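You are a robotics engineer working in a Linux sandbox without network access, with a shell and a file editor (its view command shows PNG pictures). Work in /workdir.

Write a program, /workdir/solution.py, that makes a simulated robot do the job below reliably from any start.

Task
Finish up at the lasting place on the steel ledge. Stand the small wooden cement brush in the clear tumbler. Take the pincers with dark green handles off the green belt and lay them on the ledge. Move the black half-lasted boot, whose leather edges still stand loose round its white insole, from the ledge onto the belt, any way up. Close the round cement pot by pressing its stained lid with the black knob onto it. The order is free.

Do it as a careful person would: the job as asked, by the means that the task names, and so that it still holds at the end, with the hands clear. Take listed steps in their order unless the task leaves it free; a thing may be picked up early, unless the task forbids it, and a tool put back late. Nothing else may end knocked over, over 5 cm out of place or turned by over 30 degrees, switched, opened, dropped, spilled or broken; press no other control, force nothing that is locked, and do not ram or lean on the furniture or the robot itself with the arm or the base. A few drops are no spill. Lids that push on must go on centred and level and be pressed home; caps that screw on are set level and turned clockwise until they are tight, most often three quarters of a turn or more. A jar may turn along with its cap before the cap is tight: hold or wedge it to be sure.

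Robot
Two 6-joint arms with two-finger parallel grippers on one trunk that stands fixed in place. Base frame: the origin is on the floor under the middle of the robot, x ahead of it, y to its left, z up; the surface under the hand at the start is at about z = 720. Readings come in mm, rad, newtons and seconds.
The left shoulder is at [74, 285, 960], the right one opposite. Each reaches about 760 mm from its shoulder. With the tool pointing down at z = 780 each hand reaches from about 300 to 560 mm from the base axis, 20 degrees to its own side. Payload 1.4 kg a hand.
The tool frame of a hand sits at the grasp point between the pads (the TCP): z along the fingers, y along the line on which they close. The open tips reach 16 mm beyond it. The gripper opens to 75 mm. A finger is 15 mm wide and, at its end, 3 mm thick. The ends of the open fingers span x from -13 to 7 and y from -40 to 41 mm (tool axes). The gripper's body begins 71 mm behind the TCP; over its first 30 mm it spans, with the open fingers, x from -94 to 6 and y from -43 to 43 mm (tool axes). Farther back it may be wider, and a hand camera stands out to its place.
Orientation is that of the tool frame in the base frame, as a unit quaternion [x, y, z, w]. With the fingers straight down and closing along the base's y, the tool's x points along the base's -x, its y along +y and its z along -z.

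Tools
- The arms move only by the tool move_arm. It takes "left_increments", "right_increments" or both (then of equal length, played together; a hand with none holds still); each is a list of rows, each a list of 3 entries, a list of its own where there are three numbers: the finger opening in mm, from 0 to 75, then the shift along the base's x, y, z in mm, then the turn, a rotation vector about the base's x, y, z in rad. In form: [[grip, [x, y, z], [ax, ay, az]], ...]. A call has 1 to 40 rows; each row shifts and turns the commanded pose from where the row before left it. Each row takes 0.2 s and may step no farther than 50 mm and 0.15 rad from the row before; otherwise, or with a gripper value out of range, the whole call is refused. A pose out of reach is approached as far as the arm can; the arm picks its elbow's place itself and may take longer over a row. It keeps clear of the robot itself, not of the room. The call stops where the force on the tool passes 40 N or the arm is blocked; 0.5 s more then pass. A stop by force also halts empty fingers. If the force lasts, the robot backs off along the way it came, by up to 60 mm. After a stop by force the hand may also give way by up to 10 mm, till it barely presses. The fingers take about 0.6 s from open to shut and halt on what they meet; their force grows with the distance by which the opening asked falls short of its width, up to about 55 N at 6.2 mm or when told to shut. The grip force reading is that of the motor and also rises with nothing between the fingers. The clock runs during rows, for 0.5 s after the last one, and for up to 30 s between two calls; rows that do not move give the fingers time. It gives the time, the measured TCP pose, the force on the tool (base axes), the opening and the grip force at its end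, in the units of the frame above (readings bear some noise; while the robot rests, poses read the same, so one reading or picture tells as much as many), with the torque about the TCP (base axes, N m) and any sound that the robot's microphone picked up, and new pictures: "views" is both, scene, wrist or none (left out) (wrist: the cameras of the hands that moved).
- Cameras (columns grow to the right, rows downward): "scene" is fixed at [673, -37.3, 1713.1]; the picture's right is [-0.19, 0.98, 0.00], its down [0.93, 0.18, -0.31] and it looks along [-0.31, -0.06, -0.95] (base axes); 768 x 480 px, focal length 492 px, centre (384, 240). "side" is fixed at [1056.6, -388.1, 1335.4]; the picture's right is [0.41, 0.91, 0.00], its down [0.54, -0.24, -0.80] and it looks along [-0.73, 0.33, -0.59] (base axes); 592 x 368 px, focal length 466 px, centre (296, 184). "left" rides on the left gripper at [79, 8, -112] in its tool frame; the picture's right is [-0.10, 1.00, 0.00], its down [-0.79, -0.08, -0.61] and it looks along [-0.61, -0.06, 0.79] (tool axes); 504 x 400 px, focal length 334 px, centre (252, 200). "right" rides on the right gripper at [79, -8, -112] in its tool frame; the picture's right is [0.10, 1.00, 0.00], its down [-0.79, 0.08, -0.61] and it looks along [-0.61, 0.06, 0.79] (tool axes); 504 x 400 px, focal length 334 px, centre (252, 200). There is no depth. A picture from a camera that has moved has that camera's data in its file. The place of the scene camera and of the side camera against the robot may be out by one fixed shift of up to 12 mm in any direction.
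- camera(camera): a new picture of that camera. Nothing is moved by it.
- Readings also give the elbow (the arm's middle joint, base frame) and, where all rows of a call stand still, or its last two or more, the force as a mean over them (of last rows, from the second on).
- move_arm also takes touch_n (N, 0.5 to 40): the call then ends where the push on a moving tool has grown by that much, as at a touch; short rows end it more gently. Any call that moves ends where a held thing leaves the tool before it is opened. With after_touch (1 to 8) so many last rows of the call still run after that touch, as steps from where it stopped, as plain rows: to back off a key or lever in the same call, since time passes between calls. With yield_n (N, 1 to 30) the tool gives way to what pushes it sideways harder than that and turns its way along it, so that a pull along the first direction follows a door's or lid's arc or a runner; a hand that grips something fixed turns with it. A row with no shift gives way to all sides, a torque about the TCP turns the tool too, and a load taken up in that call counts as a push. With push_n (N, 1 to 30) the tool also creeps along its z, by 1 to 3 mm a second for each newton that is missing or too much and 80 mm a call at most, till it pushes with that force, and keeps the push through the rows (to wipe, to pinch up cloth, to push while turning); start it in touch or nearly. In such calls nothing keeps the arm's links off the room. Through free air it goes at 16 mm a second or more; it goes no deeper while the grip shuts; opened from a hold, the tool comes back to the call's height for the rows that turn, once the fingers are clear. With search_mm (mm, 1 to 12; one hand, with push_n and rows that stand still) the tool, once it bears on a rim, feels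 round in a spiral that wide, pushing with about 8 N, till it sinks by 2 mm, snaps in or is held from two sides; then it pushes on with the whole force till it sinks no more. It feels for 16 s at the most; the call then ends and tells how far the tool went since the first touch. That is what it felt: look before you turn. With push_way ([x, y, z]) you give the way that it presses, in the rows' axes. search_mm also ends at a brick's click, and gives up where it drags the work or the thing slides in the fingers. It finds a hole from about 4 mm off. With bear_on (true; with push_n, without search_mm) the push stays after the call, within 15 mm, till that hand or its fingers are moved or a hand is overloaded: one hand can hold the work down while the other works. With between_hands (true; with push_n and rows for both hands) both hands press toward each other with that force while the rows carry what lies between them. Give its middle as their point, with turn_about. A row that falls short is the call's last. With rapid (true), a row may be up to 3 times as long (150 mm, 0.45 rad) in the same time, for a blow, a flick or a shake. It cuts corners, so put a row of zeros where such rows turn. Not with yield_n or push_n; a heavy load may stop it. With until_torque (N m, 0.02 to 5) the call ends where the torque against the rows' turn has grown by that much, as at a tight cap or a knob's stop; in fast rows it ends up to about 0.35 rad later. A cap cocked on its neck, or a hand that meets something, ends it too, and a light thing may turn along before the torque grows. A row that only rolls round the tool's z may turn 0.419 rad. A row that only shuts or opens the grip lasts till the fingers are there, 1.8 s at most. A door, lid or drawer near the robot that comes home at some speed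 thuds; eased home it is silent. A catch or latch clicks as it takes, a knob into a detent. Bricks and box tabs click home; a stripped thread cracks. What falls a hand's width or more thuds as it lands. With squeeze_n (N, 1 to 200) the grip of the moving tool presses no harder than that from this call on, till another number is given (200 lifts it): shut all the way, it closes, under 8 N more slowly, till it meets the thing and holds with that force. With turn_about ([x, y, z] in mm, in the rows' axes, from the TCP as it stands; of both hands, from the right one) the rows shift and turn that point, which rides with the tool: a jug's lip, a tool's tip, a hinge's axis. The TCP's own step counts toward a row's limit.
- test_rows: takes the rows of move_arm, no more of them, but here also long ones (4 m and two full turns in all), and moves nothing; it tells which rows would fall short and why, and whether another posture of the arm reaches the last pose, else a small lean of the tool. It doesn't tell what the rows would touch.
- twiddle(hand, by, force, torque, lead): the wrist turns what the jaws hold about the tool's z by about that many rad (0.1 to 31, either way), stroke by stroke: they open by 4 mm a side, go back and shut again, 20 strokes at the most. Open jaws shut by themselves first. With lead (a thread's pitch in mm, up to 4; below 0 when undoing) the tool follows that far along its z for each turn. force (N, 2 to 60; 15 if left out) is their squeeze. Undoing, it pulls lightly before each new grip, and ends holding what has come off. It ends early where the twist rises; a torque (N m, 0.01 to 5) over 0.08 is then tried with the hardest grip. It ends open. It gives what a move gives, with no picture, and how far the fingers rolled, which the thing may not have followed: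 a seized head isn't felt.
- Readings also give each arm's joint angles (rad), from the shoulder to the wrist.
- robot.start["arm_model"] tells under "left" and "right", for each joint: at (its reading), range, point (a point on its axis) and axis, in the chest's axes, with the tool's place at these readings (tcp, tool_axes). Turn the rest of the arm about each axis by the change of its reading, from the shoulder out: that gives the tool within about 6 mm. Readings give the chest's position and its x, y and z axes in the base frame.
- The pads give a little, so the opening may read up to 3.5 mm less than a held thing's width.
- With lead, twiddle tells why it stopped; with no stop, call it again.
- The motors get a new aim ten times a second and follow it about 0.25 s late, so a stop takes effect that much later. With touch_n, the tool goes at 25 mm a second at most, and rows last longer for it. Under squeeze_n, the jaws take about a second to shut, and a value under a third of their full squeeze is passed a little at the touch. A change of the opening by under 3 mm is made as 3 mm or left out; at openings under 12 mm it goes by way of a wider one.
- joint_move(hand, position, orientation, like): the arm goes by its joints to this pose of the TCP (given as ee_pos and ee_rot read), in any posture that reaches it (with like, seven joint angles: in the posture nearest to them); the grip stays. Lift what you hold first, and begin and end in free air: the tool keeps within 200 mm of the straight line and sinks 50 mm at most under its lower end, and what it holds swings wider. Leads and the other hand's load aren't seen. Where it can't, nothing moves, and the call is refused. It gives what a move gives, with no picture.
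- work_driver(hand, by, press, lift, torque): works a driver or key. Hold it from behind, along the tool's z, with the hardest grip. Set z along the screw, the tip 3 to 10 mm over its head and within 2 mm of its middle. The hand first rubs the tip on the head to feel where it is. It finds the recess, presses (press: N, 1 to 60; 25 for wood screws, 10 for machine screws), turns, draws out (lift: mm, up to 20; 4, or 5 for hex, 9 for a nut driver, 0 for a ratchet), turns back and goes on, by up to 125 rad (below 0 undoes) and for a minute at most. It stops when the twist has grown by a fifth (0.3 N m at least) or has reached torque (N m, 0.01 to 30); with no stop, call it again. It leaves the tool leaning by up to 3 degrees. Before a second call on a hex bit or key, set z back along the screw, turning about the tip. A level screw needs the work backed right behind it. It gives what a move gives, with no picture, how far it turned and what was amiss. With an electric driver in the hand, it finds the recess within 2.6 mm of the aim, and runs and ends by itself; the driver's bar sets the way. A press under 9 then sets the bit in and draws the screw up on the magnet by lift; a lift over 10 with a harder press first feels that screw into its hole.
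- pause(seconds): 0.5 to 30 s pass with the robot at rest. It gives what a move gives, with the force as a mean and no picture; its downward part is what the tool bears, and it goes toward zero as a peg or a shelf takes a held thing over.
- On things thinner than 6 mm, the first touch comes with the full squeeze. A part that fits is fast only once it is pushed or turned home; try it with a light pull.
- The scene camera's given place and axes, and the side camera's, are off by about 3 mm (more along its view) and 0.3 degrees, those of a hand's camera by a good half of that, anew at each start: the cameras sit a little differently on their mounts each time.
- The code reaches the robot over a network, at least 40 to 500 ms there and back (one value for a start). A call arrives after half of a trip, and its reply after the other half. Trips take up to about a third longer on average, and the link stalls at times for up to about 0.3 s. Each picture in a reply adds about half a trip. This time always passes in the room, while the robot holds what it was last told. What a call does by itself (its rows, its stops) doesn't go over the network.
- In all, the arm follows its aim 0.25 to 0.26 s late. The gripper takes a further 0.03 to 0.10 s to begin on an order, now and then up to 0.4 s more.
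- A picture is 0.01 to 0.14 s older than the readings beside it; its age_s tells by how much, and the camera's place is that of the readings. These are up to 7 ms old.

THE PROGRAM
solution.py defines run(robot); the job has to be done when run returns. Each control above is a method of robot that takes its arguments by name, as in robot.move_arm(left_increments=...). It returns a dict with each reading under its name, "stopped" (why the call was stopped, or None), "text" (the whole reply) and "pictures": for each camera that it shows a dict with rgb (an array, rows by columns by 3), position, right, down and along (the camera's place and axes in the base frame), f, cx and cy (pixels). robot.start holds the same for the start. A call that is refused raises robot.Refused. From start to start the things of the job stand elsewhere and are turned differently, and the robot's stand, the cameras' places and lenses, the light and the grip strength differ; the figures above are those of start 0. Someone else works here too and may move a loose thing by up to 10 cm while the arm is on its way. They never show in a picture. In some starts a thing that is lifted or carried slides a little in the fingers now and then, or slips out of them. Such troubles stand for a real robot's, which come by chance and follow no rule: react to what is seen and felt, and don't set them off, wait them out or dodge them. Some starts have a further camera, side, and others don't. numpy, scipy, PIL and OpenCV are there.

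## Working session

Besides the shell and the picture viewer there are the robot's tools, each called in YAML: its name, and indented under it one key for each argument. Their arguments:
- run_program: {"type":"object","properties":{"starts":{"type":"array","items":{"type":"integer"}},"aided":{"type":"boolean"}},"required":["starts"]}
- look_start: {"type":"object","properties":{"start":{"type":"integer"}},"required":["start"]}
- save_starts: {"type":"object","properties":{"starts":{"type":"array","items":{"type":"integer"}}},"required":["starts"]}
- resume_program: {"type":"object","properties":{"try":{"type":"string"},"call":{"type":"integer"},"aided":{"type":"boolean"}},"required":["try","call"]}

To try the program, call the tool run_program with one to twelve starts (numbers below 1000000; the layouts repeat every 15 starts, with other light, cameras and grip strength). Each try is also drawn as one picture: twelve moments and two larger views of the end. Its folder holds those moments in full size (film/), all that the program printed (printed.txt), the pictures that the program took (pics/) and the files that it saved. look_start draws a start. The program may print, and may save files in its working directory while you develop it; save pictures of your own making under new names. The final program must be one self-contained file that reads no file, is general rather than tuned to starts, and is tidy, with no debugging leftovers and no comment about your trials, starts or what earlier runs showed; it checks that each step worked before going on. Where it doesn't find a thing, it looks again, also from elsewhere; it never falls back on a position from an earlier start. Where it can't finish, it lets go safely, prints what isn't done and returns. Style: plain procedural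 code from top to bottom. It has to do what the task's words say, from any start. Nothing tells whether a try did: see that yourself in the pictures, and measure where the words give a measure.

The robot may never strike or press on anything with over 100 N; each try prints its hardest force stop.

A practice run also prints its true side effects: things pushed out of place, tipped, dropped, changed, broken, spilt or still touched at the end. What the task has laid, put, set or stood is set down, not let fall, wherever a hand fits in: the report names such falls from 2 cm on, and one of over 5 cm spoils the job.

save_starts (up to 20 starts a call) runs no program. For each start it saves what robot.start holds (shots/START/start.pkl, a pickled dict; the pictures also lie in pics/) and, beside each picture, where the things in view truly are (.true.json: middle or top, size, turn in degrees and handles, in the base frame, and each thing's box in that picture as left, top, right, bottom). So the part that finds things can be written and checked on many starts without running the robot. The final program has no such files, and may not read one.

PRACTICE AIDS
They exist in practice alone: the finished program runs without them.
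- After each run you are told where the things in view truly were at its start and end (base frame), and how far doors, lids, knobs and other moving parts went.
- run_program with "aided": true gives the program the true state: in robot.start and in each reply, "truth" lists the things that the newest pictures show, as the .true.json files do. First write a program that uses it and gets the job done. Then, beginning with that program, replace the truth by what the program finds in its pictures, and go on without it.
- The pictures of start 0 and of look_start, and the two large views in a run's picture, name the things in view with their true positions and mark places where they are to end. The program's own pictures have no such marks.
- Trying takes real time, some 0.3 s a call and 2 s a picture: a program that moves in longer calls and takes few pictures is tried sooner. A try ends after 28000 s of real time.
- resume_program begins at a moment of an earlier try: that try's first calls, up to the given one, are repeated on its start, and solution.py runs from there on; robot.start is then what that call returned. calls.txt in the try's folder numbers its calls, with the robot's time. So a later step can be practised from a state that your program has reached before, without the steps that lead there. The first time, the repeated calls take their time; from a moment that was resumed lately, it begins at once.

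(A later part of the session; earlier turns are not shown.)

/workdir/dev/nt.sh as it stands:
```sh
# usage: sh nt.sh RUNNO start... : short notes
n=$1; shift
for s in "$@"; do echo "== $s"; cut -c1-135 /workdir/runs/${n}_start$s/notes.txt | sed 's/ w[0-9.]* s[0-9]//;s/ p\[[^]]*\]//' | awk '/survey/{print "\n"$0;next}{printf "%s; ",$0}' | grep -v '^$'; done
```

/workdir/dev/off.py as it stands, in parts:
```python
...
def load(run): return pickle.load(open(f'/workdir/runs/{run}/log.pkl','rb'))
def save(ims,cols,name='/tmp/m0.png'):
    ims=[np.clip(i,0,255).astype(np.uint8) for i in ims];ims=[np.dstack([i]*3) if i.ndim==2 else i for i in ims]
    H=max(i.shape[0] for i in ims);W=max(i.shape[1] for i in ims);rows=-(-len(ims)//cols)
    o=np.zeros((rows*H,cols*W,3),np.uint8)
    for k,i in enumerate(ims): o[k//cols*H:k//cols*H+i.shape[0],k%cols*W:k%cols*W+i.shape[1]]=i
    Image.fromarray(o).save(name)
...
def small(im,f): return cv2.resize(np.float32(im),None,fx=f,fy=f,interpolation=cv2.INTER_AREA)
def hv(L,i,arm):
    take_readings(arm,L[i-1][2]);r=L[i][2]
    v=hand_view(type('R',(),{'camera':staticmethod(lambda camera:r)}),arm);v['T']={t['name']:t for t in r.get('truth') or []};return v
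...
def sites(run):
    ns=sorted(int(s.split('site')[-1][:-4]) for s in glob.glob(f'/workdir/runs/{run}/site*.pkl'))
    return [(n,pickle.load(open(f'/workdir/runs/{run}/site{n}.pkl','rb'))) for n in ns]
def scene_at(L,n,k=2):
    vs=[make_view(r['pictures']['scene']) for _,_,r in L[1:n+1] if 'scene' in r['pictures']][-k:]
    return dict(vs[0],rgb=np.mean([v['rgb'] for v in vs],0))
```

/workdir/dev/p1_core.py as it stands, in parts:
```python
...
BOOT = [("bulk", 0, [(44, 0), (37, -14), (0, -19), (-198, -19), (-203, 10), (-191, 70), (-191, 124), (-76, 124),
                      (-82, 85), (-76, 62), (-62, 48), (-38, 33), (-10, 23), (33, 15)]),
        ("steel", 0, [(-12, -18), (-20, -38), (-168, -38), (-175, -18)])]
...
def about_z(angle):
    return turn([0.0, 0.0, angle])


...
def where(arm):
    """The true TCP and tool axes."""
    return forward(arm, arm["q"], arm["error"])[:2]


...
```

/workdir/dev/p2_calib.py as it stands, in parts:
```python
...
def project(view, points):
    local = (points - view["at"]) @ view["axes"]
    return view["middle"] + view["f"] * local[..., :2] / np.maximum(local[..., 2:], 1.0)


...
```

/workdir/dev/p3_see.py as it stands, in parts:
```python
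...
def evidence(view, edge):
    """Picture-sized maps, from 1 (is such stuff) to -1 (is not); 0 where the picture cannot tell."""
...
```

```bash
cd /workdir/dev && cat p6_jobs.py; cat dbg.py off.py mk.sh
```

```text
# ---------------------------------------------------------------- the lid

def lid_in_hand(site, view, centre, axes):
    """The lid's top, in tool axes, refined from a view; its outline is then marked as hiding what lies behind."""
    p, rot = where(site["arm"])
    middle, lean, strength = fit_ring(view, p + rot @ centre, rot @ axes, LID_EDGES, [1] * 5)
    if strength < 0.3:
        raise Trouble("the lid has shifted in the fingers")
    rim = 48 * circle(24) @ lean.T + middle
    hide(view, np.vstack([rim, rim - (LID_HEIGHT + 1) * lean[:, 2]]))
    return (middle - p) @ rot, rot.T @ lean


def over_pot(pot, centre, axes, rot, gap):
    """The tool's pose, turned as little as may be from rot, that holds the lid level and gap above the pot's rim."""
    rot = turn(np.cross(rot @ axes[:, 2], UP)) @ rot
    return pot + (LID_HEIGHT + gap) * UP - rot @ centre, rot


def press_lid(robot, site, pose):
    """Lower the lid onto the pot and press it; while it only rides on the rim, circle it in. Tells whether it snapped."""
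    arm, (p, rot), snaps = site["arm"], pose, site["arm"]["snaps"]
    for depth in np.arange(-2.0, 30.0, 3.0):
        go(robot, arm, [p[0], p[1], max(where(arm)[0][2] - 3, p[2] - depth)], rot, step=2)
        if arm["force"][2] > 7 and depth > 3:
            break
        if where(arm)[0][2] < p[2] - LID_SINK - 12:
            raise Trouble("the lid meets no rim")
    probe('contact', robot, site, p)
    for radius, force in ((0, 28), (11, 30), (15, 34), (19, 36)):
        for first in radius / 10 + np.array([0, 0.5]) if radius else ():
            if arm["snaps"] == snaps:
                circle_lightly(robot, arm, radius, first)
                probe('circle', robot, site, p)
        x, y, _ = where(arm)[0]
        for _ in range(8):
            if arm["force"][2] < force:
                z = where(arm)[0][2] - np.clip((force + 3 - arm["force"][2]) / 2.5, 2, 6)
                go(robot, arm, [x, y, z], rot, step=1.5, may_stop=True)
        take_readings(arm, robot.pause(seconds=1.0))
        probe('pressed', robot, site, p)
        ease_off(robot, arm)
        if arm["snaps"] > snaps:
            return True
    return False


def circle_lightly(robot, arm, radius, first):
    """With a light push, lead the command out, round half a circle from the share first of a turn on, and back."""
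    middle, rot = arm["aim"]
    middle = middle - UP * np.clip(6 - arm["force"][2], -2, 4)
    arc = [radius * heading(2 * np.pi * share) for share in first + np.linspace(0, 0.6, 9)]
    play(robot, arm, [(middle + shift, rot) for shift in [arc[0] / 2, *arc, arc[-1] / 2, 0]])


def ease_off(robot, arm):
    """Draw the command back until the tool hardly presses."""
    for _ in range(4):
        if arm["force"][2] < 5:
            break
        lead = arm["aim"][0] - arm["read"][0]
        twist = turn_of(arm["aim"][1] @ arm["read"][1].T)
        play(robot, arm, [(arm["read"][0] + share * lead, turn(share * twist) @ arm["read"][1]) for share in (0.7, 0.45, 0.2)])


def lid_is_fast(robot, site, centre):
    """Pull lightly: a lid that is home brings the pot along, so the pot's wall stays put in the hand's picture."""
    arm = site["arm"]
    before, (p, rot) = look(robot, arm), where(arm)
    wall = p + rot @ centre + np.vstack([41 * circle(40) - depth * UP for depth in range(8, 70, 6)])
    hide(before, p + rot @ centre + np.vstack([50 * circle(24) - depth * UP for depth in (-4, LID_HEIGHT + 5)]))
    region = dict(before, clear=np.ones_like(before["clear"]))
    hide(region, wall)
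    region = before["clear"] & ~region["clear"]
    go(robot, arm, p + 12 * UP, rot, step=4)
    settle(robot, arm, p + 12 * UP, rot, within=3, tries=3)
    pair = [np.log(view["rgb"].mean(2) + 20) for view in (before, look(robot, arm))]
    slopes = [np.stack(np.gradient(blur(image, 1.5)))[:, region].ravel() for image in pair]
    alike = np.corrcoef(*slopes)[0, 1]
    probe('pull %.2f' % alike, robot, site, p)
    if alike > 0.75:
        go(robot, arm, p + 3 * UP, rot, step=3)
        go(robot, arm, p - UP, rot, step=2)
    return alike > 0.75


def plan_lid(site):
    """A grasp of the knob, and the swing on the way, with which the lid can be taken and put on the pot."""
    arm, lid, pot, heights = site["arm"], site["things"]["lid"], site["things"]["pot"], height_map(site, "lid")
    bearings = [bearing_of(arm, thing["at"]) for thing in (lid, pot)]
    ways = grasps((0, 0, KNOB_HEIGHT - 2), 48, bearings[0] + np.array([0, 0.5, -0.5]), np.arange(0.1, 0.8, 0.07), [0])
    swings = bearings[1] - bearings[0] + np.array([0, 0.5, -0.5, 1, -1, 1.5, -1.5])
    for way, swing in product(usable(site, "lid", ways, 60), swings):
        if feasible(arm, [grasp_pose({"at": pot["at"], "yaw": swing}, way, up=up) for up in (5, 75)], heights, 48):
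            return way, swing
    raise Trouble("the lid cannot be brought to the pot")


def bring_lid(robot, site, centre, axes, swing):
    """Carry the lid to just over the pot's rim; returns the pose in which it would touch."""
    arm, pot = site["arm"], site["things"]["pot"]["at"]
    rot = about_z(swing) @ site["held"]["pose"][1]
    raise_load(robot, site, 60)
    centre, axes = lid_in_hand(site, look(robot, arm), centre, axes)
    travel(robot, arm, *over_pot(pot, centre, axes, rot, 55), height_map(site))
    settle(robot, arm, *over_pot(pot, centre, axes, rot, 58), within=2)
    view = look(robot, arm)
    check_grip(site)
    centre, axes = lid_in_hand(site, view, centre, axes)
    seen, _, strength = fit_ring(view, pot, np.eye(3), POT_EDGES, [1, 1, 0, 0, 0])
    probe('rim %s %.2f' % (seen - pot, strength), robot, site, None)
    if strength < 0.12 or np.linalg.norm(seen - pot) > 4.5:
        raise Trouble("the pot has moved")
    go(robot, arm, *over_pot(pot, centre, axes, rot, 8), step=6)
    settle(robot, arm, *over_pot(pot, centre, axes, rot, 6), within=0.7, tries=6)
    probe('over', robot, site, None)
    return over_pot(pot, centre, axes, rot, 0)


def close_pot(robot, site):
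    arm, lid, pot = site["arm"], site["things"]["lid"], site["things"]["pot"]
    if not lid["on_pot"]:
        inspect(robot, site, "pot")
    way, swing = plan_lid(site)
    pick(robot, site, "lid", way, (17, 28))
    p, rot = site["held"]["pose"]
    centre, axes = lid_in_hand(site, look(robot, arm), (lid["at"] - p) @ rot * [1, 0, 1], rot.T)
    pose = (p + 3 * UP, rot) if lid["on_pot"] else bring_lid(robot, site, centre, axes, swing)
    if not (press_lid(robot, site, pose) or lid_is_fast(robot, site, centre)):
        raise Trouble("the lid does not go home")
    lid.update(top=815.0, on_pot=True)
    p, rot = where(arm)
    release(robot, site, 48, np.append((p + rot @ centre)[:2], pot["at"][2] + LID_HEIGHT - LID_SINK), 0.0)
    view = look(robot, arm)
    top = find_round(view, site["edge"], "lid", site["things"]["lid"]["at"], 15, site["things"]["lid"]["at"][2])
    lean = np.arccos(fit_ring(view, top["at"], np.eye(3), LID_EDGES, [1] * 5)[1][2, 2])
    probe('lid lean %.1f %.2f' % (np.degrees(lean), top["score"]), None, site, None)
    site["pressed"] = lean < 0.08 or site["pressings"] > 1
    site["pressings"] += 1


# ---------------------------------------------------------------- the brush

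def into_tumbler(tumbler, foot, slant, bearing, ahead, up):
    """The tool's pose that holds the brush leaning a little along the bearing, its foot ahead of the tumbler's axis."""
    rot = attitude(bearing, np.pi / 2 - slant - 0.19)
    return np.array([tumbler[0], tumbler[1], TUMBLER_FLOOR_Z + up]) + ahead * heading(bearing) - rot @ foot, rot


def stand_brush(robot, site):
    arm, things = site["arm"], site["things"]
    surveyed = things["tumbler"]["at"]
    inspect(robot, site, "tumbler")
    brush, tumbler = things["brush"], things["tumbler"]
    ways = grasps((-52, 0, 0), 28, [np.pi], (-0.55, -0.45), (0, 0.1, -0.1, 0.2, -0.2, 0.3, -0.3), -PLACE_HEIGHT["brush"])
    way = next(usable(site, "brush", ways, 50), None)
    if way is None:
        return turn_brush(robot, site)
    pick(robot, site, "brush", way, (4, 12))
    p, rot = site["held"]["pose"]
    along = heading(brush["yaw"]) @ rot
    foot, slant = (brush["at"] + 85 * heading(brush["yaw"]) - p) @ rot * [1, 0, 1], np.arctan2(along[2], along[0])
    raise_load(robot, site, 50)
    for bearing in bearing_of(arm, tumbler["at"]) + np.array([0.2, 0.35, 0, 0.5, -0.2, 0.7, -0.4, 0.9]):
        poses = [into_tumbler(tumbler["at"], foot, slant, bearing, *step) for step in ((-5, 110), (-5, 20), (16, -8))]
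        poses.append((poses[-1][0] - 70 * poses[-1][1][:, 2], poses[-1][1]))
        if feasible(arm, poses, height_map(site) + 10, 30):
            break
    else:
        raise Trouble("the tumbler is out of reach")
    travel(robot, arm, *poses[0], height_map(site))
    settle(robot, arm, *poses[0], within=3)
    check_grip(site)
    found = find_round(scene_view(robot, 2), site["edge"], "tumbler", surveyed, 40, TUMBLER_RIM_Z)
    probe('scene %s %.2f' % (found["at"] - surveyed, found["score"]), robot, site, None)
    if found["score"] < 0.3 or np.linalg.norm(found["at"] - surveyed) > 6:
        raise Trouble("the tumbler has moved")
    go(robot, arm, *into_tumbler(tumbler["at"], foot, slant, bearing, -5, 20), step=7)
    settle(robot, arm, *into_tumbler(tumbler["at"], foot, slant, bearing, 13, 16), within=2, tries=3)
    go(robot, arm, *into_tumbler(tumbler["at"], foot, slant, bearing, 13, 9), step=3)
    lag = 0.0
    for _ in range(7):
        z = where(arm)[0][2]
        nudge(robot, arm, -3 * UP, 2)
        lag = max(0.0, lag + 3 - (z - where(arm)[0][2]))
        if lag > 6:
            nudge(robot, arm, (lag - 1) * UP)
            break
    probe('lag %.1f' % lag, robot, site, None)
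    release(robot, site, 30)
    found = find_standing_brush(look(robot, arm), site["edge"], tumbler["at"])
    probe('stood %.2f %.0f' % (found["score"], np.degrees(found["lean"])), robot, site, None)
    things["brush"] = {"at": (found["at"] + tumbler["at"]) / 2, "radius": 55, "top": 905.0}
    back_off(robot, arm, 40)


def turn_brush(robot, site):
    """Lay the brush where, and the way round that, it can be taken for standing."""
    ways = grasps((10, 0, 0), 28, (0, np.pi, 0.3, -0.3, np.pi + 0.3, np.pi - 0.3), (0, 0.2, -0.2, 0.4, 0.6, 0.75),
                  (0, 0.15, -0.15, 0.3, -0.3), -PLACE_HEIGHT["brush"])
    middles = bench_places(site, range(40, 130, 15), range(-480, -150, 20))
    places = free_places(site, "brush", middles, np.pi / 2 + np.array([0, -0.3, -0.6, -np.pi, 0.3 - np.pi]),
                         lambda points: past_edge(site["edge"], points) > 20, height_map(site, "brush", 40))
    places = [(np.linalg.norm(at[:2] - [450, -300]) + 50 * abs(yaw - np.pi / 2), at, yaw) for at, yaw in places]
    if not carry(robot, site, "brush", ways, (4, 12), places):
        raise Trouble("the brush is out of reach")


# ---------------------------------------------------------------- the pincers

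def plan_rake(site):
    """A pose with the open fingers on the bench behind the pincers, and the pull that draws them in; or None."""
    pincers, heights = site["things"]["pincers"], height_map(site, "pincers", 5)
    rim, tilts = outline(pincers) - pincers["at"], np.arange(0.2, 0.8, 0.07)
    for aside, swing, length, out in product((0, 25, -25, 50, -50, 80, -80), (0, 0.3, -0.3, 0.6, -0.6), (75, 45), tilts):
        bearing = bearing_of(site["arm"], pincers["at"]) + swing
        along, across, rot = heading(bearing), heading(bearing + np.pi / 2), attitude(bearing, out)
        behind = np.max(rim @ along, where=np.abs(rim @ across - aside) < 48, initial=-np.inf) + 12 + 20 * np.tan(out)
        if behind > -np.inf and height_under(heights, pincers["at"] + rim - length * along).max() <= LEDGE_Z:
            tips = pincers["at"] + aside * across + behind * along + (1 - PLACE_HEIGHT["pincers"]) * UP
            p, pull = tips - rot @ [2, 0, 16], -(length + 12) * along
            if feasible(site["arm"], [(p + shift, rot) for shift in (60 * UP, 0, pull, pull + 60 * UP)], heights, 75):
                return p, rot, pull
    return None


def fetch_pincers(robot, site):
    """Bring pincers that lie too far out nearer: drag them by one end, or else rake them in."""
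    arm, pincers = site["arm"], site["things"]["pincers"]
    pull, heights = -70 * heading(bearing_of(arm, pincers["at"])), height_map(site, "pincers")
    if height_under(heights, outline(pincers) + pull).max() <= LEDGE_Z:
        for x in (-40, 40, -70):
            for way in usable(site, "pincers", pincers_grasps(x), 10):
                if feasible(arm, [grasp_pose(dict(pincers, at=pincers["at"] + pull), way)], heights, 75):
                    pick(robot, site, "pincers", way, (10, 60))
                    go(robot, arm, *held_pose(site, pincers["at"] + pull, pincers["yaw"], 6), step=7)
                    set_down(robot, site, pincers["at"] + pull, pincers["yaw"])
                    return
    plan = plan_rake(site)
    if not plan:
        raise Trouble("the pincers are out of reach")
    p, rot, pull = plan
    arm["grip"] = 75
    travel(robot, arm, p + 60 * UP, rot, height_map(site))
    check_place(site, look(robot, arm), "pincers", 15)
    go(robot, arm, p + 25 * UP, rot, step=8)
    settle(robot, arm, p + 25 * UP, rot, within=2.5, tries=2)
    go(robot, arm, p, rot, step=4)
    go(robot, arm, p + pull, rot, step=6)
    go(robot, arm, p + 0.9 * pull + 60 * UP, rot, step=8, keep_lead=False)


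def pincers_grasps(x):
    twists = [flip + skew for flip in (0, np.pi) for skew in (0, 0.15, -0.15, 0.3, -0.3)]
    return grasps((x, 0, 0), 75, twists, (0, 0.1, -0.1, 0.2, -0.2, 0.3, -0.3, 0.4, -0.4, 0.5, 0.6, 0.7, 0.76),
                  (0, 0.06, -0.06), -PLACE_HEIGHT["pincers"])


def move_pincers(robot, site, places):
    ways = list(usable(site, "pincers", pincers_grasps(0), 45))
    if not ways:
        fetch_pincers(robot, site)
    elif not carry(robot, site, "pincers", ways, (28, 56), places):
        raise Trouble("there is no place for the pincers")


def lay_pincers(robot, site):
    pincers = site["things"]["pincers"]
    middles = bench_places(site, range(-150, -60, 15), range(-400, 200, 20))
    places = free_places(site, "pincers", middles, np.arange(24) * np.pi / 12,
                         lambda points: on_ledge(site, points, 18), height_map(site, "pincers", 30))
    move_pincers(robot, site, [(0.4 * np.linalg.norm(at - pincers["at"]) + 20 * abs(wrap(yaw - pincers["yaw"]))
                                + abs(past_edge(site["edge"], at) + 108), at, yaw) for at, yaw in places])


def clear_pincers_away(robot, site, sweep):
    """Lay the pincers on the belt beside the boot's way."""
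    pincers, heights = site["things"]["pincers"], height_map(site, "pincers", 25)
    stamp(heights, np.vstack([sweep + 35 * corner for corner in circle(8)]), 800)
    middles = bench_places(site, range(60, 240, 20), range(-560, 0, 20))
    places = free_places(site, "pincers", middles, np.arange(24) * np.pi / 12,
                         lambda points: past_edge(site["edge"], points) > 15, heights)
    move_pincers(robot, site, [(np.linalg.norm(at[:2] - [480, -400]) + 20 * abs(wrap(yaw - pincers["yaw"])), at, yaw)
                               for at, yaw in places])


# ---------------------------------------------------------------- the boot

def boot_way(site, without):
    """A grasp of the toe and two straight legs that slide the boot onto the belt past everything, or None."""
    boot, things = site["things"]["boot"], {name: thing for name, thing in site["things"].items() if name != without}
    heights, rim = height_map(dict(site, things=things), "boot", 12), outline(boot)
    taken = height_under(heights, rim) > LEDGE_Z
    twists = [flip + skew for flip in (0, np.pi) for skew in (0, 0.25, -0.25)]
    ways = grasps((5, 0, -14), 66, twists, (0, 0.15, -0.15), (0, 0.1, -0.1, 0.2, -0.2, 0.3, -0.3))
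    ways = list(usable(site, "boot", ways, 20))[:12]
    legs = product((0, -20, 20, -50, 50, -90, 90), (0, -20, 20, -50, 50, -90, 90, -140), (45, 30, 18))
    for first, last, beyond in sorted(legs, key=lambda leg: abs(leg[0]) + abs(leg[1]) + (45 - leg[2])):
        shifts = np.array([[0, first, 0], [beyond - past_edge(site["edge"], rim + [0, last, 0]).min(), last, 0]])
        steps = np.vstack([np.linspace([0, 0, 0], shifts[0], 6), np.linspace(*shifts, 20)])
        blocked = height_under(heights, rim + steps[:, None]) > LEDGE_Z
        if not blocked[:, ~taken].any() and not blocked[-8:].any():
            for way in ways:
                poses = [grasp_pose(dict(boot, at=boot["at"] + step), way, up=10) for step in steps[::5]]
                if feasible(site["arm"], poses, heights, 45):
                    return way, shifts, (rim + steps[::5, None]).reshape(-1, 3)
    return None


def slide_boot(robot, site):
    arm, boot = site["arm"], site["things"]["boot"]
    plan = boot_way(site, None)
    if not plan:
        plan = boot_way(site, "pincers")
        if not plan:
            raise Trouble("there is no room for the boot on the belt")
        return clear_pincers_away(robot, site, plan[2])
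    pick(robot, site, "boot", plan[0], (28, 52))
    raise_load(robot, site, 14)
    for shift in plan[1]:
        go(robot, arm, *held_pose(site, boot["at"] + shift, boot["yaw"], 14), step=10)
        site["last"]["boot"] = dict(boot, at=boot["at"] + shift)
        check_grip(site)
    probe('dragged', robot, site, None)
    set_down(robot, site, boot["at"] + plan[1][-1] + (BELT_Z - LEDGE_Z) * UP, boot["yaw"])


# ---------------------------------------------------------------- the job

def undone(site):
    """The parts of the job that the last survey does not show done: (words, what does it, things needed)."""
    things, parts = site["things"], []
    if not (site["pressed"] and "lid" in things and things["lid"]["on_pot"]):
        parts.append(("closing the cement pot", close_pot, ("lid", "pot")))
    if "brush" not in things or "shape" in things["brush"]:
        parts.append(("standing the brush in the tumbler", stand_brush, ("brush", "tumbler")))
    if "boot" not in things or past_edge(site["edge"], outline(things["boot"])).min() < 0:
        parts.append(("moving the boot onto the belt", slide_boot, ("boot",)))
    if "pincers" not in things or not on_ledge(site, outline(things["pincers"]), 0).all():
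        parts.append(("laying the pincers on the ledge", lay_pincers, ("pincers",)))
    return parts


def work(robot, site):
    """Survey the bench and do the first part that is left, over and over."""
    tries = {}
    while True:
        survey(robot, site)
        probe('survey', robot, site, None)
        parts = [part for part in undone(site) if tries.get(part[0], 0) < TRIES and set(part[2]) <= set(site["things"])]
        if not parts:
            return
        words, do, _ = parts[0]
        tries[words] = tries.get(words, 0) + 1
        try:
            do(robot, site)
        except (Trouble, robot.Refused) as trouble:
            print("Trouble in %s: %s" % (words, trouble))
            let_go_safely(robot, site)


def run(robot):
    site = {"arm": make_arm(robot.start, "right"), "things": {}, "last": {}, "held": None,
            "pressed": False, "pressings": 0}
    try:
        get_ready(robot, site)
        work(robot, site)
    except (Trouble, robot.Refused) as trouble:
        print("Giving up: %s" % trouble)
        let_go_safely(robot, site)
    left = [part[0] for part in undone(site)]
    print("Not done: " + "; ".join(left) if left else "All done.")


import pickle,traceback
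np.set_printoptions(suppress=True,precision=1,linewidth=200)
TRIES=4
class Rec:
    def __init__(s,robot): s.robot=robot;s.start=robot.start;s.Refused=robot.Refused;s.log=[('start',{},robot.start)];s.T={};s.notes=open('notes.txt','w')
    def __getattr__(s,n):
        def f(**k):
            r=getattr(s.robot,n)(**k);s.log.append((n,k,r))
            for t in r.get('truth') or []: s.T[t['name']]=t
            return r
        return f
TN={'lid':'cement pot lid','pot':'cement pot','tumbler':'tumbler','brush':'cement brush','pincers':'lasting pincers','boot':'half-lasted boot'}
def probe(tag,robot,site,x):
    if robot is None: print(len(REC.log)-1,tag,file=REC.notes,flush=True);return
    arm=site['arm'];p,R=where(arm);o=f"{len(robot.log)-1} {tag} p{p} F{arm['force'][2]:.0f} w{arm['width']} s{arm['snaps']}"
    if tag=='survey': o=f"{len(robot.log)-1} t{[r['time'] for n,k,r in robot.log if 'time' in r][-1]} survey "+' '.join(f"{n[:3]}{t['at'][:2].round().astype(int).tolist()}{t['score']:.2f}" for n,t in site['things'].items())
    elif 'truth' in robot.start and not (tag.startswith('gap') or tag=='inside'):
        robot.camera(camera='scene');robot.camera(camera='right');h=site['held']['name'] if site['held'] else 'brush';t=robot.T[TN[h]];c=np.array(t['centre'])
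        if h in('lid','brush'): c[:2]-=robot.T[TN['pot' if h=='lid' else 'tumbler']]['centre'][:2]
        o+=f" true{c} tilt{t['tilt']}"
    elif isinstance(x,dict):
        n='pot' if tag[0]=='g' else 'tumbler';t=site['things'][n];f=find_round(x,site['edge'],n,t['at'],25,t['at'][2]);o+=f" {n} d{(f['at']-t['at'])[:2]} {f['score']:.2f}/{f['seen']:.2f}"
    print(o,file=robot.notes,flush=True)
    pickle.dump(site,open(f'site{len(robot.log)-1}.pkl','wb')) if tag=='survey' else 0
_run=run
def run(robot):
    global REC
    REC=robot=Rec(robot)
    try: _run(robot)
    finally: pickle.dump(robot.log,open('log.pkl','wb'))
import pickle,time,json,sys,glob
from PIL import Image
import os
for _f in sorted(glob.glob('/workdir/dev/p[0-9]_*.py')): exec(compile(open(_f).read(),_f,'exec'))
np.set_printoptions(suppress=True,precision=1,linewidth=200)
def probe(*a): pass
def load(run): return pickle.load(open(f'/workdir/runs/{run}/log.pkl','rb'))
def save(ims,cols,name='/tmp/m0.png'):
    ims=[np.clip(i,0,255).astype(np.uint8) for i in ims];ims=[np.dstack([i]*3) if i.ndim==2 else i for i in ims]
    H=max(i.shape[0] for i in ims);W=max(i.shape[1] for i in ims);rows=-(-len(ims)//cols)
    o=np.zeros((rows*H,cols*W,3),np.uint8)
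    for k,i in enumerate(ims): o[k//cols*H:k//cols*H+i.shape[0],k%cols*W:k%cols*W+i.shape[1]]=i
    Image.fromarray(o).save(name)
def replay(run,nscene=3,verbose=False):
    L=load(run)
    scs=[make_view(r['pictures']['scene']) for n,k,r in L[1:] if 'scene' in r['pictures']][:nscene]
    sc=dict(scs[0],rgb=np.mean([v['rgb'] for v in scs],0));chart=belt_grain(sc)
    arm=make_arm(L[0][2],'right');views=[]
    for i,(n,k,r) in enumerate(L):
        if 'time' in r: take_readings(arm,r)
        if i and 'right' in r['pictures']:
            view=hand_view(type('R',(),{'camera':staticmethod(lambda camera:r)}),arm)
            f=sight_belt(arm,view,chart)
            view.update(ok=bool(f),i=i,q=arm['q'],width=arm['width']);views.append(view)
    for v in views:
        if not v['ok']: arm['q']=v['q'];place_view(v,arm)
    return L,sc,chart,arm,views
def data():
    D=pickle.load(open('/tmp/data.pkl','rb'))
    for d in D.values():
        for v in d['views']: v['rgb']=np.float32(v['rgb'])
    return D
def small(im,f): return cv2.resize(np.float32(im),None,fx=f,fy=f,interpolation=cv2.INTER_AREA)
def hv(L,i,arm):
    take_readings(arm,L[i-1][2]);r=L[i][2]
    v=hand_view(type('R',(),{'camera':staticmethod(lambda camera:r)}),arm);v['T']={t['name']:t for t in r.get('truth') or []};return v
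def lsite(run,n=None):
    f=sorted(glob.glob(f'/workdir/runs/{run}/site*.pkl'),key=lambda s:int(s.split('site')[-1][:-4]))
    return pickle.load(open(f[n or 0],'rb'))
def sites(run):
    ns=sorted(int(s.split('site')[-1][:-4]) for s in glob.glob(f'/workdir/runs/{run}/site*.pkl'))
    return [(n,pickle.load(open(f'/workdir/runs/{run}/site{n}.pkl','rb'))) for n in ns]
def scene_at(L,n,k=2):
    vs=[make_view(r['pictures']['scene']) for _,_,r in L[1:n+1] if 'scene' in r['pictures']][-k:]
    return dict(vs[0],rgb=np.mean([v['rgb'] for v in vs],0))
cd /workdir/dev
if [ "$1" = final ]; then cat p[0-9]_*.py | grep -v '^ *probe(' > ../solution.py; else cat p[0-9]_*.py dbg.py $1 > ../solution.py; fi
python -m py_compile ../solution.py
```

```bash
cd /workdir/dev && cat > /tmp/a.py <<'E'
exec(open('/workdir/dev/off.py').read())
ims=[]
for r in ('020_start102','020_start117'):
    L=load(r);n,s=sites(r)[0]
    sc=scene_at(L,n);ims.append(sc['rgb'][60:480,100:700])
    print(r,s['edge'])
save([small(i,1.3) for i in ims],2)
E
python /tmp/a.py; ls ../runs/020_start102; cat ../runs/020_start102/printed.txt
```

```text
020_start102 [  0.  465.2]
020_start117 [  0.  470.3]
calls.txt
film
film.png
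log.pkl
notes.txt
pics
printed.txt
site101.pkl
site104.pkl
site107.pkl
site110.pkl
site114.pkl
site117.pkl
site120.pkl
site38.pkl
site94.pkl
site98.pkl
solution.py
Trouble in moving the boot onto the belt: there is no room for the boot on the belt
Trouble in moving the boot onto the belt: there is no room for the boot on the belt
Trouble in moving the boot onto the belt: there is no room for the boot on the belt
Trouble in moving the boot onto the belt: there is no room for the boot on the belt
Trouble in laying the pincers on the ledge: the pincers are out of reach
Trouble in laying the pincers on the ledge: the pincers are out of reach
Trouble in laying the pincers on the ledge: the pincers are out of reach
Trouble in laying the pincers on the ledge: the pincers are out of reach
Not done: moving the boot onto the belt; laying the pincers on the ledge
```

View /tmp/m0.png

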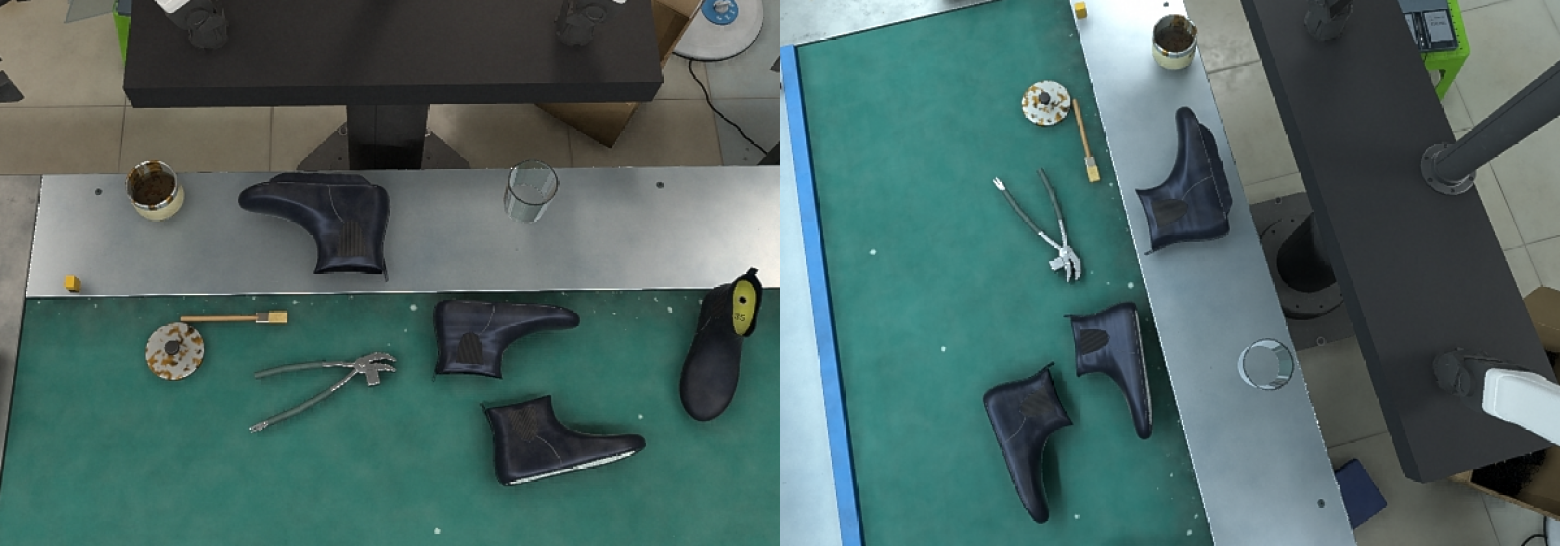

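```bash
cd /workdir/dev && sh nt.sh 020 101 103 115 | cut -c1-260 | awk '!s[substr($0,index($0,"survey"),90)]++' | head -60; cat > /tmp/a.py <<'E'
exec(open('/workdir/dev/off.py').read())
ims=[]
for r in ('020_start103','020_start115','020_start101'):
    L=load(r)
    for n,s in (sites(r)[0],sites(r)[-1]):
        sc=scene_at(L,n);ims.append(sc['rgb'][60:480,100:700])
    print(r,s['edge'])
save([small(i,1) for i in ims],2)
E
python /tmp/a.py
```

```text
== 101
38 t75.3 survey lid[515, -454]0.91 pot[297, -471]0.72 tum[333, 34]0.81 bru[461, -366]0.59 pin[608, -130]0.70 boo[273, -311]0.81
41 check pot [0.  1.5] 0.82/1.00; 44 check lid [-1.5  3. ] 0.98/1.00; 48 check lid [0.  1.5] 0.75/0.84; 63 rim [-0.3  0.1  0. ] 0.24 F0; 65 over F1; 72 contact F8; 79 pressed F28; 85 lid lean 1.4 0.75; 
88 t154.1 survey lid[305, -465]0.55 pot[305, -465]0.55 tum[333, 34]0.81 bru[460, -366]0.69 pin[608, -130]0.70 boo[273, -311]0.81
91 check tumbler [ 0.  -7.5] 0.91/1.00; 94 check brush [-4. 15.] 0.30/0.39; 98 check brush [-2. -6.] 0.38/0.54; 109 scene [0. 0. 0.] 0.77 F-2; 119 lag 7.0 F1; 123 stood 1.00 8 F-0; 
127 t233.4 survey lid[305, -465]0.56 pot[305, -465]0.56 tum[335, 34]0.74 bru[352, 59]1.00 pin[608, -130]0.70 boo[273, -311]0.81
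130 check boot [-10. -12.] 0.17/0.18; 134 check boot [ 2. -3.] 0.16/0.18; 141 dragged F0; 
150 t279.9 survey lid[305, -465]0.55 pot[305, -465]0.55 tum[335, 34]0.73 bru[352, 59]1.00 pin[608, -130]0.70 boo[497, -405]0.87
153 check boot [ 4. -9.] 0.20/0.24; 158 check boot [ 1.9 -3.7] 0.21/0.24; 
173 t321.7 survey lid[305, -465]0.55 pot[305, -465]0.55 tum[335, 34]0.74 bru[352, 59]1.00 pin[608, -130]0.70 boo[496, -407]0.86
176 check boot [ 4. -8.] 0.21/0.23; 180 check boot [ 1.8 -5.6] 0.21/0.24; 
199 check boot [ 3. -8.] 0.21/0.23; 204 check boot [ 3.5 -5.4] 0.22/0.25; 216 dragged F-2; 
227 check pincers [2.6 0. ] 0.60/0.77; 231 check pincers [ 1.1 -0.9] 0.62/0.82; 
251 t479.5 survey lid[305, -465]0.55 pot[305, -465]0.55 tum[335, 34]0.74 bru[352, 59]1.00 boo[575, -419]0.94 pin[315, -206]0.38
== 103
38 t65.6 survey lid[510, -452]0.89 pot[306, -448]0.75 tum[261, 112]0.79 bru[457, -361]0.50 pin[658, -112]0.69 boo[266, -310]0.82
41 check pot [3.  4.5] 0.82/1.00; 44 check lid [-1.5  0. ] 0.97/1.00; 49 check lid [0. 0.] 0.75/0.85; 66 rim [ 0.1 -0.2  0. ] 0.20 F-2; 71 over F1; 80 contact F8; 88 pressed F28; 94 lid lean 1.4 0.77; 
97 t146.5 survey lid[314, -440]0.55 pot[314, -440]0.55 tum[261, 112]0.79 bru[444, -298]0.49 pin[658, -112]0.69 boo[266, -310]0.82
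100 check tumbler [-3.   1.5] 0.92/1.00; 103 check brush [-3. -1.] 0.29/0.47; 108 check brush [1. 1.] 0.28/0.50; 118 scene [0. 0. 0.] 0.67 F1; 127 lag 6.6 F-0; 131 stood 1.00 8 F-0; 
135 t219.8 survey lid[314, -441]0.55 pot[314, -441]0.55 tum[263, 114]0.66 bru[271, 132]1.00 pin[658, -112]0.69 boo[266, -310]0.82
138 check boot [ 2. -9.] 0.16/0.18; 142 check boot [-1. -5.] 0.16/0.18; 150 dragged F-1; 
159 t264.2 survey lid[314, -440]0.55 pot[314, -440]0.55 tum[263, 114]0.67 bru[271, 132]1.00 pin[658, -112]0.69 boo[509, -362]0.94
163 t274.6 survey lid[314, -441]0.55 pot[314, -441]0.55 tum[263, 114]0.67 bru[271, 132]1.00 pin[658, -112]0.69 boo[508, -361]0.94
== 115
38 t61.4 survey lid[464, -408]0.91 pot[258, -417]0.75 tum[281, 15]0.77 bru[410, -319]0.51 pin[552, -139]0.70 boo[217, -275]0.79
41 check pot [-1.5  1.5] 0.81/1.00; 44 check lid [-1.5 -1.5] 0.97/1.00; 48 check lid [0. 0.] 0.73/0.83; 66 rim [-0.1 -0.4  0. ] 0.27 F1; 73 over F-0; 81 contact F7; 87 pressed F30; 93 lid lean 1.5 0.82; 
96 t132.1 survey lid[258, -406]0.63 pot[258, -406]0.63 tum[281, 15]0.77 bru[409, -319]0.62 pin[552, -139]0.70 boo[217, -275]0.78
99 check tumbler [0.  1.5] 0.90/1.00; 102 check brush [-5.  0.] 0.35/0.47; 107 check brush [0. 2.] 0.33/0.50; 117 scene [3. 0. 0.] 0.48 F2; 128 lag 7.8 F2; 132 stood 1.00 15 F1; 
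136 t202.5 survey lid[258, -406]0.63 pot[258, -406]0.63 tum[285, 20]0.66 bru[296, 41]1.00 pin[552, -139]0.69 boo[217, -275]0.79
139 check pincers [3.9 1.9] 0.48/0.71; 142 check pincers [ 0.1 -1. ] 0.49/0.76; 
161 t246.0 survey lid[258, -406]0.65 pot[258, -406]0.65 tum[285, 20]0.65 bru[296, 41]1.00 pin[511, -402]0.69 boo[217, -275]0.78
164 check boot [ -6. -17.] 0.16/0.20; 168 check boot [ 1. -8.] 0.15/0.19; 
184 check boot [ -6. -16.] 0.15/0.19; 189 check boot [ -1. -10.] 0.14/0.19; 
196 check boot [ -7. -18.] 0.16/0.21; 200 check boot [ 1. -7.] 0.14/0.19; 
210 t330.8 survey lid[258, -406]0.65 pot[258, -406]0.65 tum[285, 20]0.66 bru[296, 41]1.00 pin[511, -402]0.69 boo[226, -263]0.78
213 check pincers [2.9 2. ] 0.51/0.76; 216 check pincers [-0.8  0.1] 0.46/0.74; 
227 t361.2 survey lid[258, -406]0.65 pot[258, -406]0.65 tum[285, 20]0.65 bru[296, 41]1.00 pin[513, -408]0.68 boo[226, -263]0.78
230 check pincers [2.9 1. ] 0.47/0.71; 235 check pincers [ 0.8 -0. ] 0.50/0.79; 
255 t428.1 survey lid[258, -406]0.65 pot[258, -406]0.65 tum[285, 20]0.66 bru[296, 41]1.00 boo[226, -263]0.78 pin[267, 186]0.37
020_start103 [  0.  419.3]
020_start115 [ -0. 372.]
020_start101 [  0.  425.8]
```

View /tmp/m0.png

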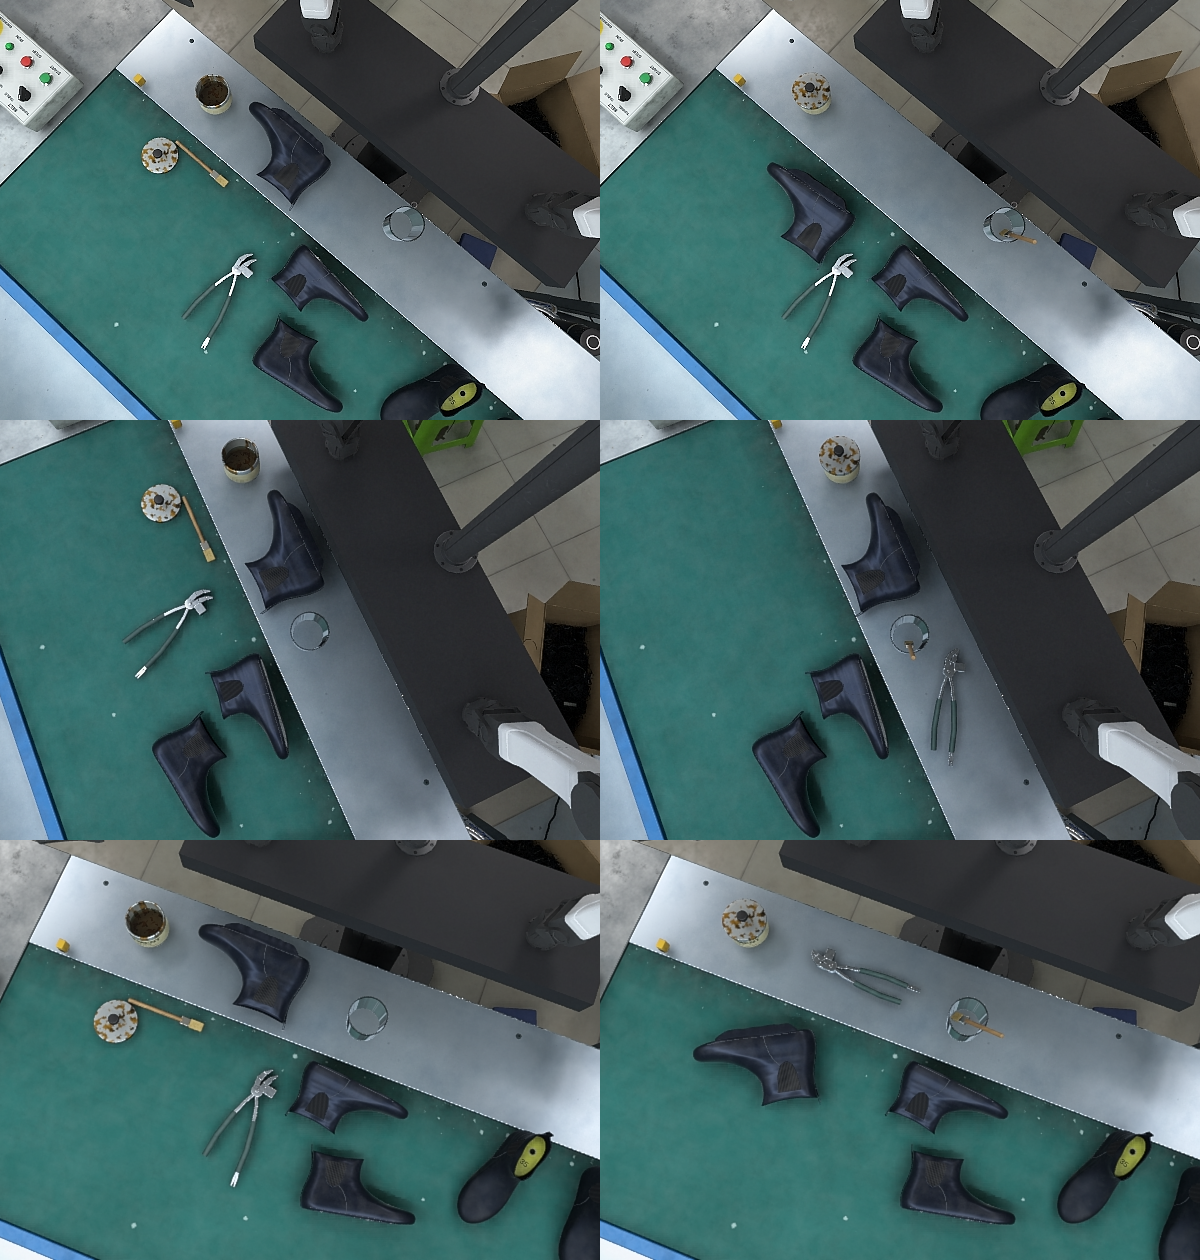

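```bash
cd /workdir/dev && cat > /tmp/a.py <<'E'
exec(open('/workdir/dev/off.py').read())
ims=[]
for r,idx in (('020_start115',(164,168)),('020_start103',(138,142))):
    L=load(r);s=[s for n,s in sites(r) if n<idx[0]][-1]
    for i in idx:
        v=hv(L,i,s['arm']);im=np.ascontiguousarray(v['rgb'].copy())
        b=s['things']['boot']
        pts=b['at']+np.c_[np.array(BOOT[0][2]),np.zeros(14)]@about_z(b['yaw']).T
        cv2.polylines(im,[np.int32(project(v,pts))],True,(255,0,0),1)
        ims.append(im)
    ims.append((evidence(v,s['edge'])['bulk']+1)*127)
    print(b['at'],b['yaw'],where(s['arm']))
save(ims,3)
L=load('020_start115')
for i in range(168,184):
    n,k,r=L[i]
    if 'time' in r: print(i,n,np.array(r['right_ee_pos']),r['right_width'],r['right_contact_force'],r['stopped'])
E
python /tmp/a.py
```

```text
[ 217.3 -275.   760. ] -1.4159967589366733 (array([ 233.6, -289.2,  820.7]), array([[-0.2,  0.9, -0.3],
       [ 1. ,  0.2, -0. ],
       [ 0. , -0.3, -1. ]]))
[ 265.9 -310.   760. ] -1.5407963267948965 (array([ 276. , -318.9,  823.7]), array([[-0. ,  1. , -0.1],
       [ 1. ,  0. , -0. ],
       [-0. , -0.1, -1. ]]))
169 move_arm [ 220.6 -293.5  764.8] 65.3 [0.6, 1.5, 2.2] None
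170 move_arm [ 217.8 -293.1  762.9] 65.3 [0.6, -0.2, 0.7] None
171 move_arm [ 217.3 -292.   762.9] 65.3 [2.1, -1.2, -0.9] None
172 move_arm [ 217.8 -292.4  763.6] 65.3 [0.3, 0.5, -3.7] None
173 move_arm [ 221.1 -294.1  754.3] 65.3 [-0.3, 1.8, 4.3] None
174 move_arm [ 216.5 -292.8  752. ] 65.3 [0.4, -1.6, 1.6] None
175 move_arm [ 220.2 -294.3  749.9] 27.4 [0.9, -1.1, 0.6] None
176 move_arm [ 222.  -293.5  746.9] 27.4 [-1.4, -1.6, 1.4] None
177 move_arm [ 214.5 -294.   748.2] 66.3 [-0.5, -0.2, 3.1] None
178 move_arm [ 250.2 -286.7  865.1] 66.3 [-1.5, -0.8, -2.7] None
179 move_arm [ 199.9 -561.2  981.1] 66.3 [-2.4, 6.6, -2.6] None
182 move_arm [ 262.2 -259.1  873.1] 66.3 [3.2, -1.9, 0.6] None
183 pause [ 262.1 -259.2  873.1] 66.3 [2.6, -0.2, 0.2] None
```

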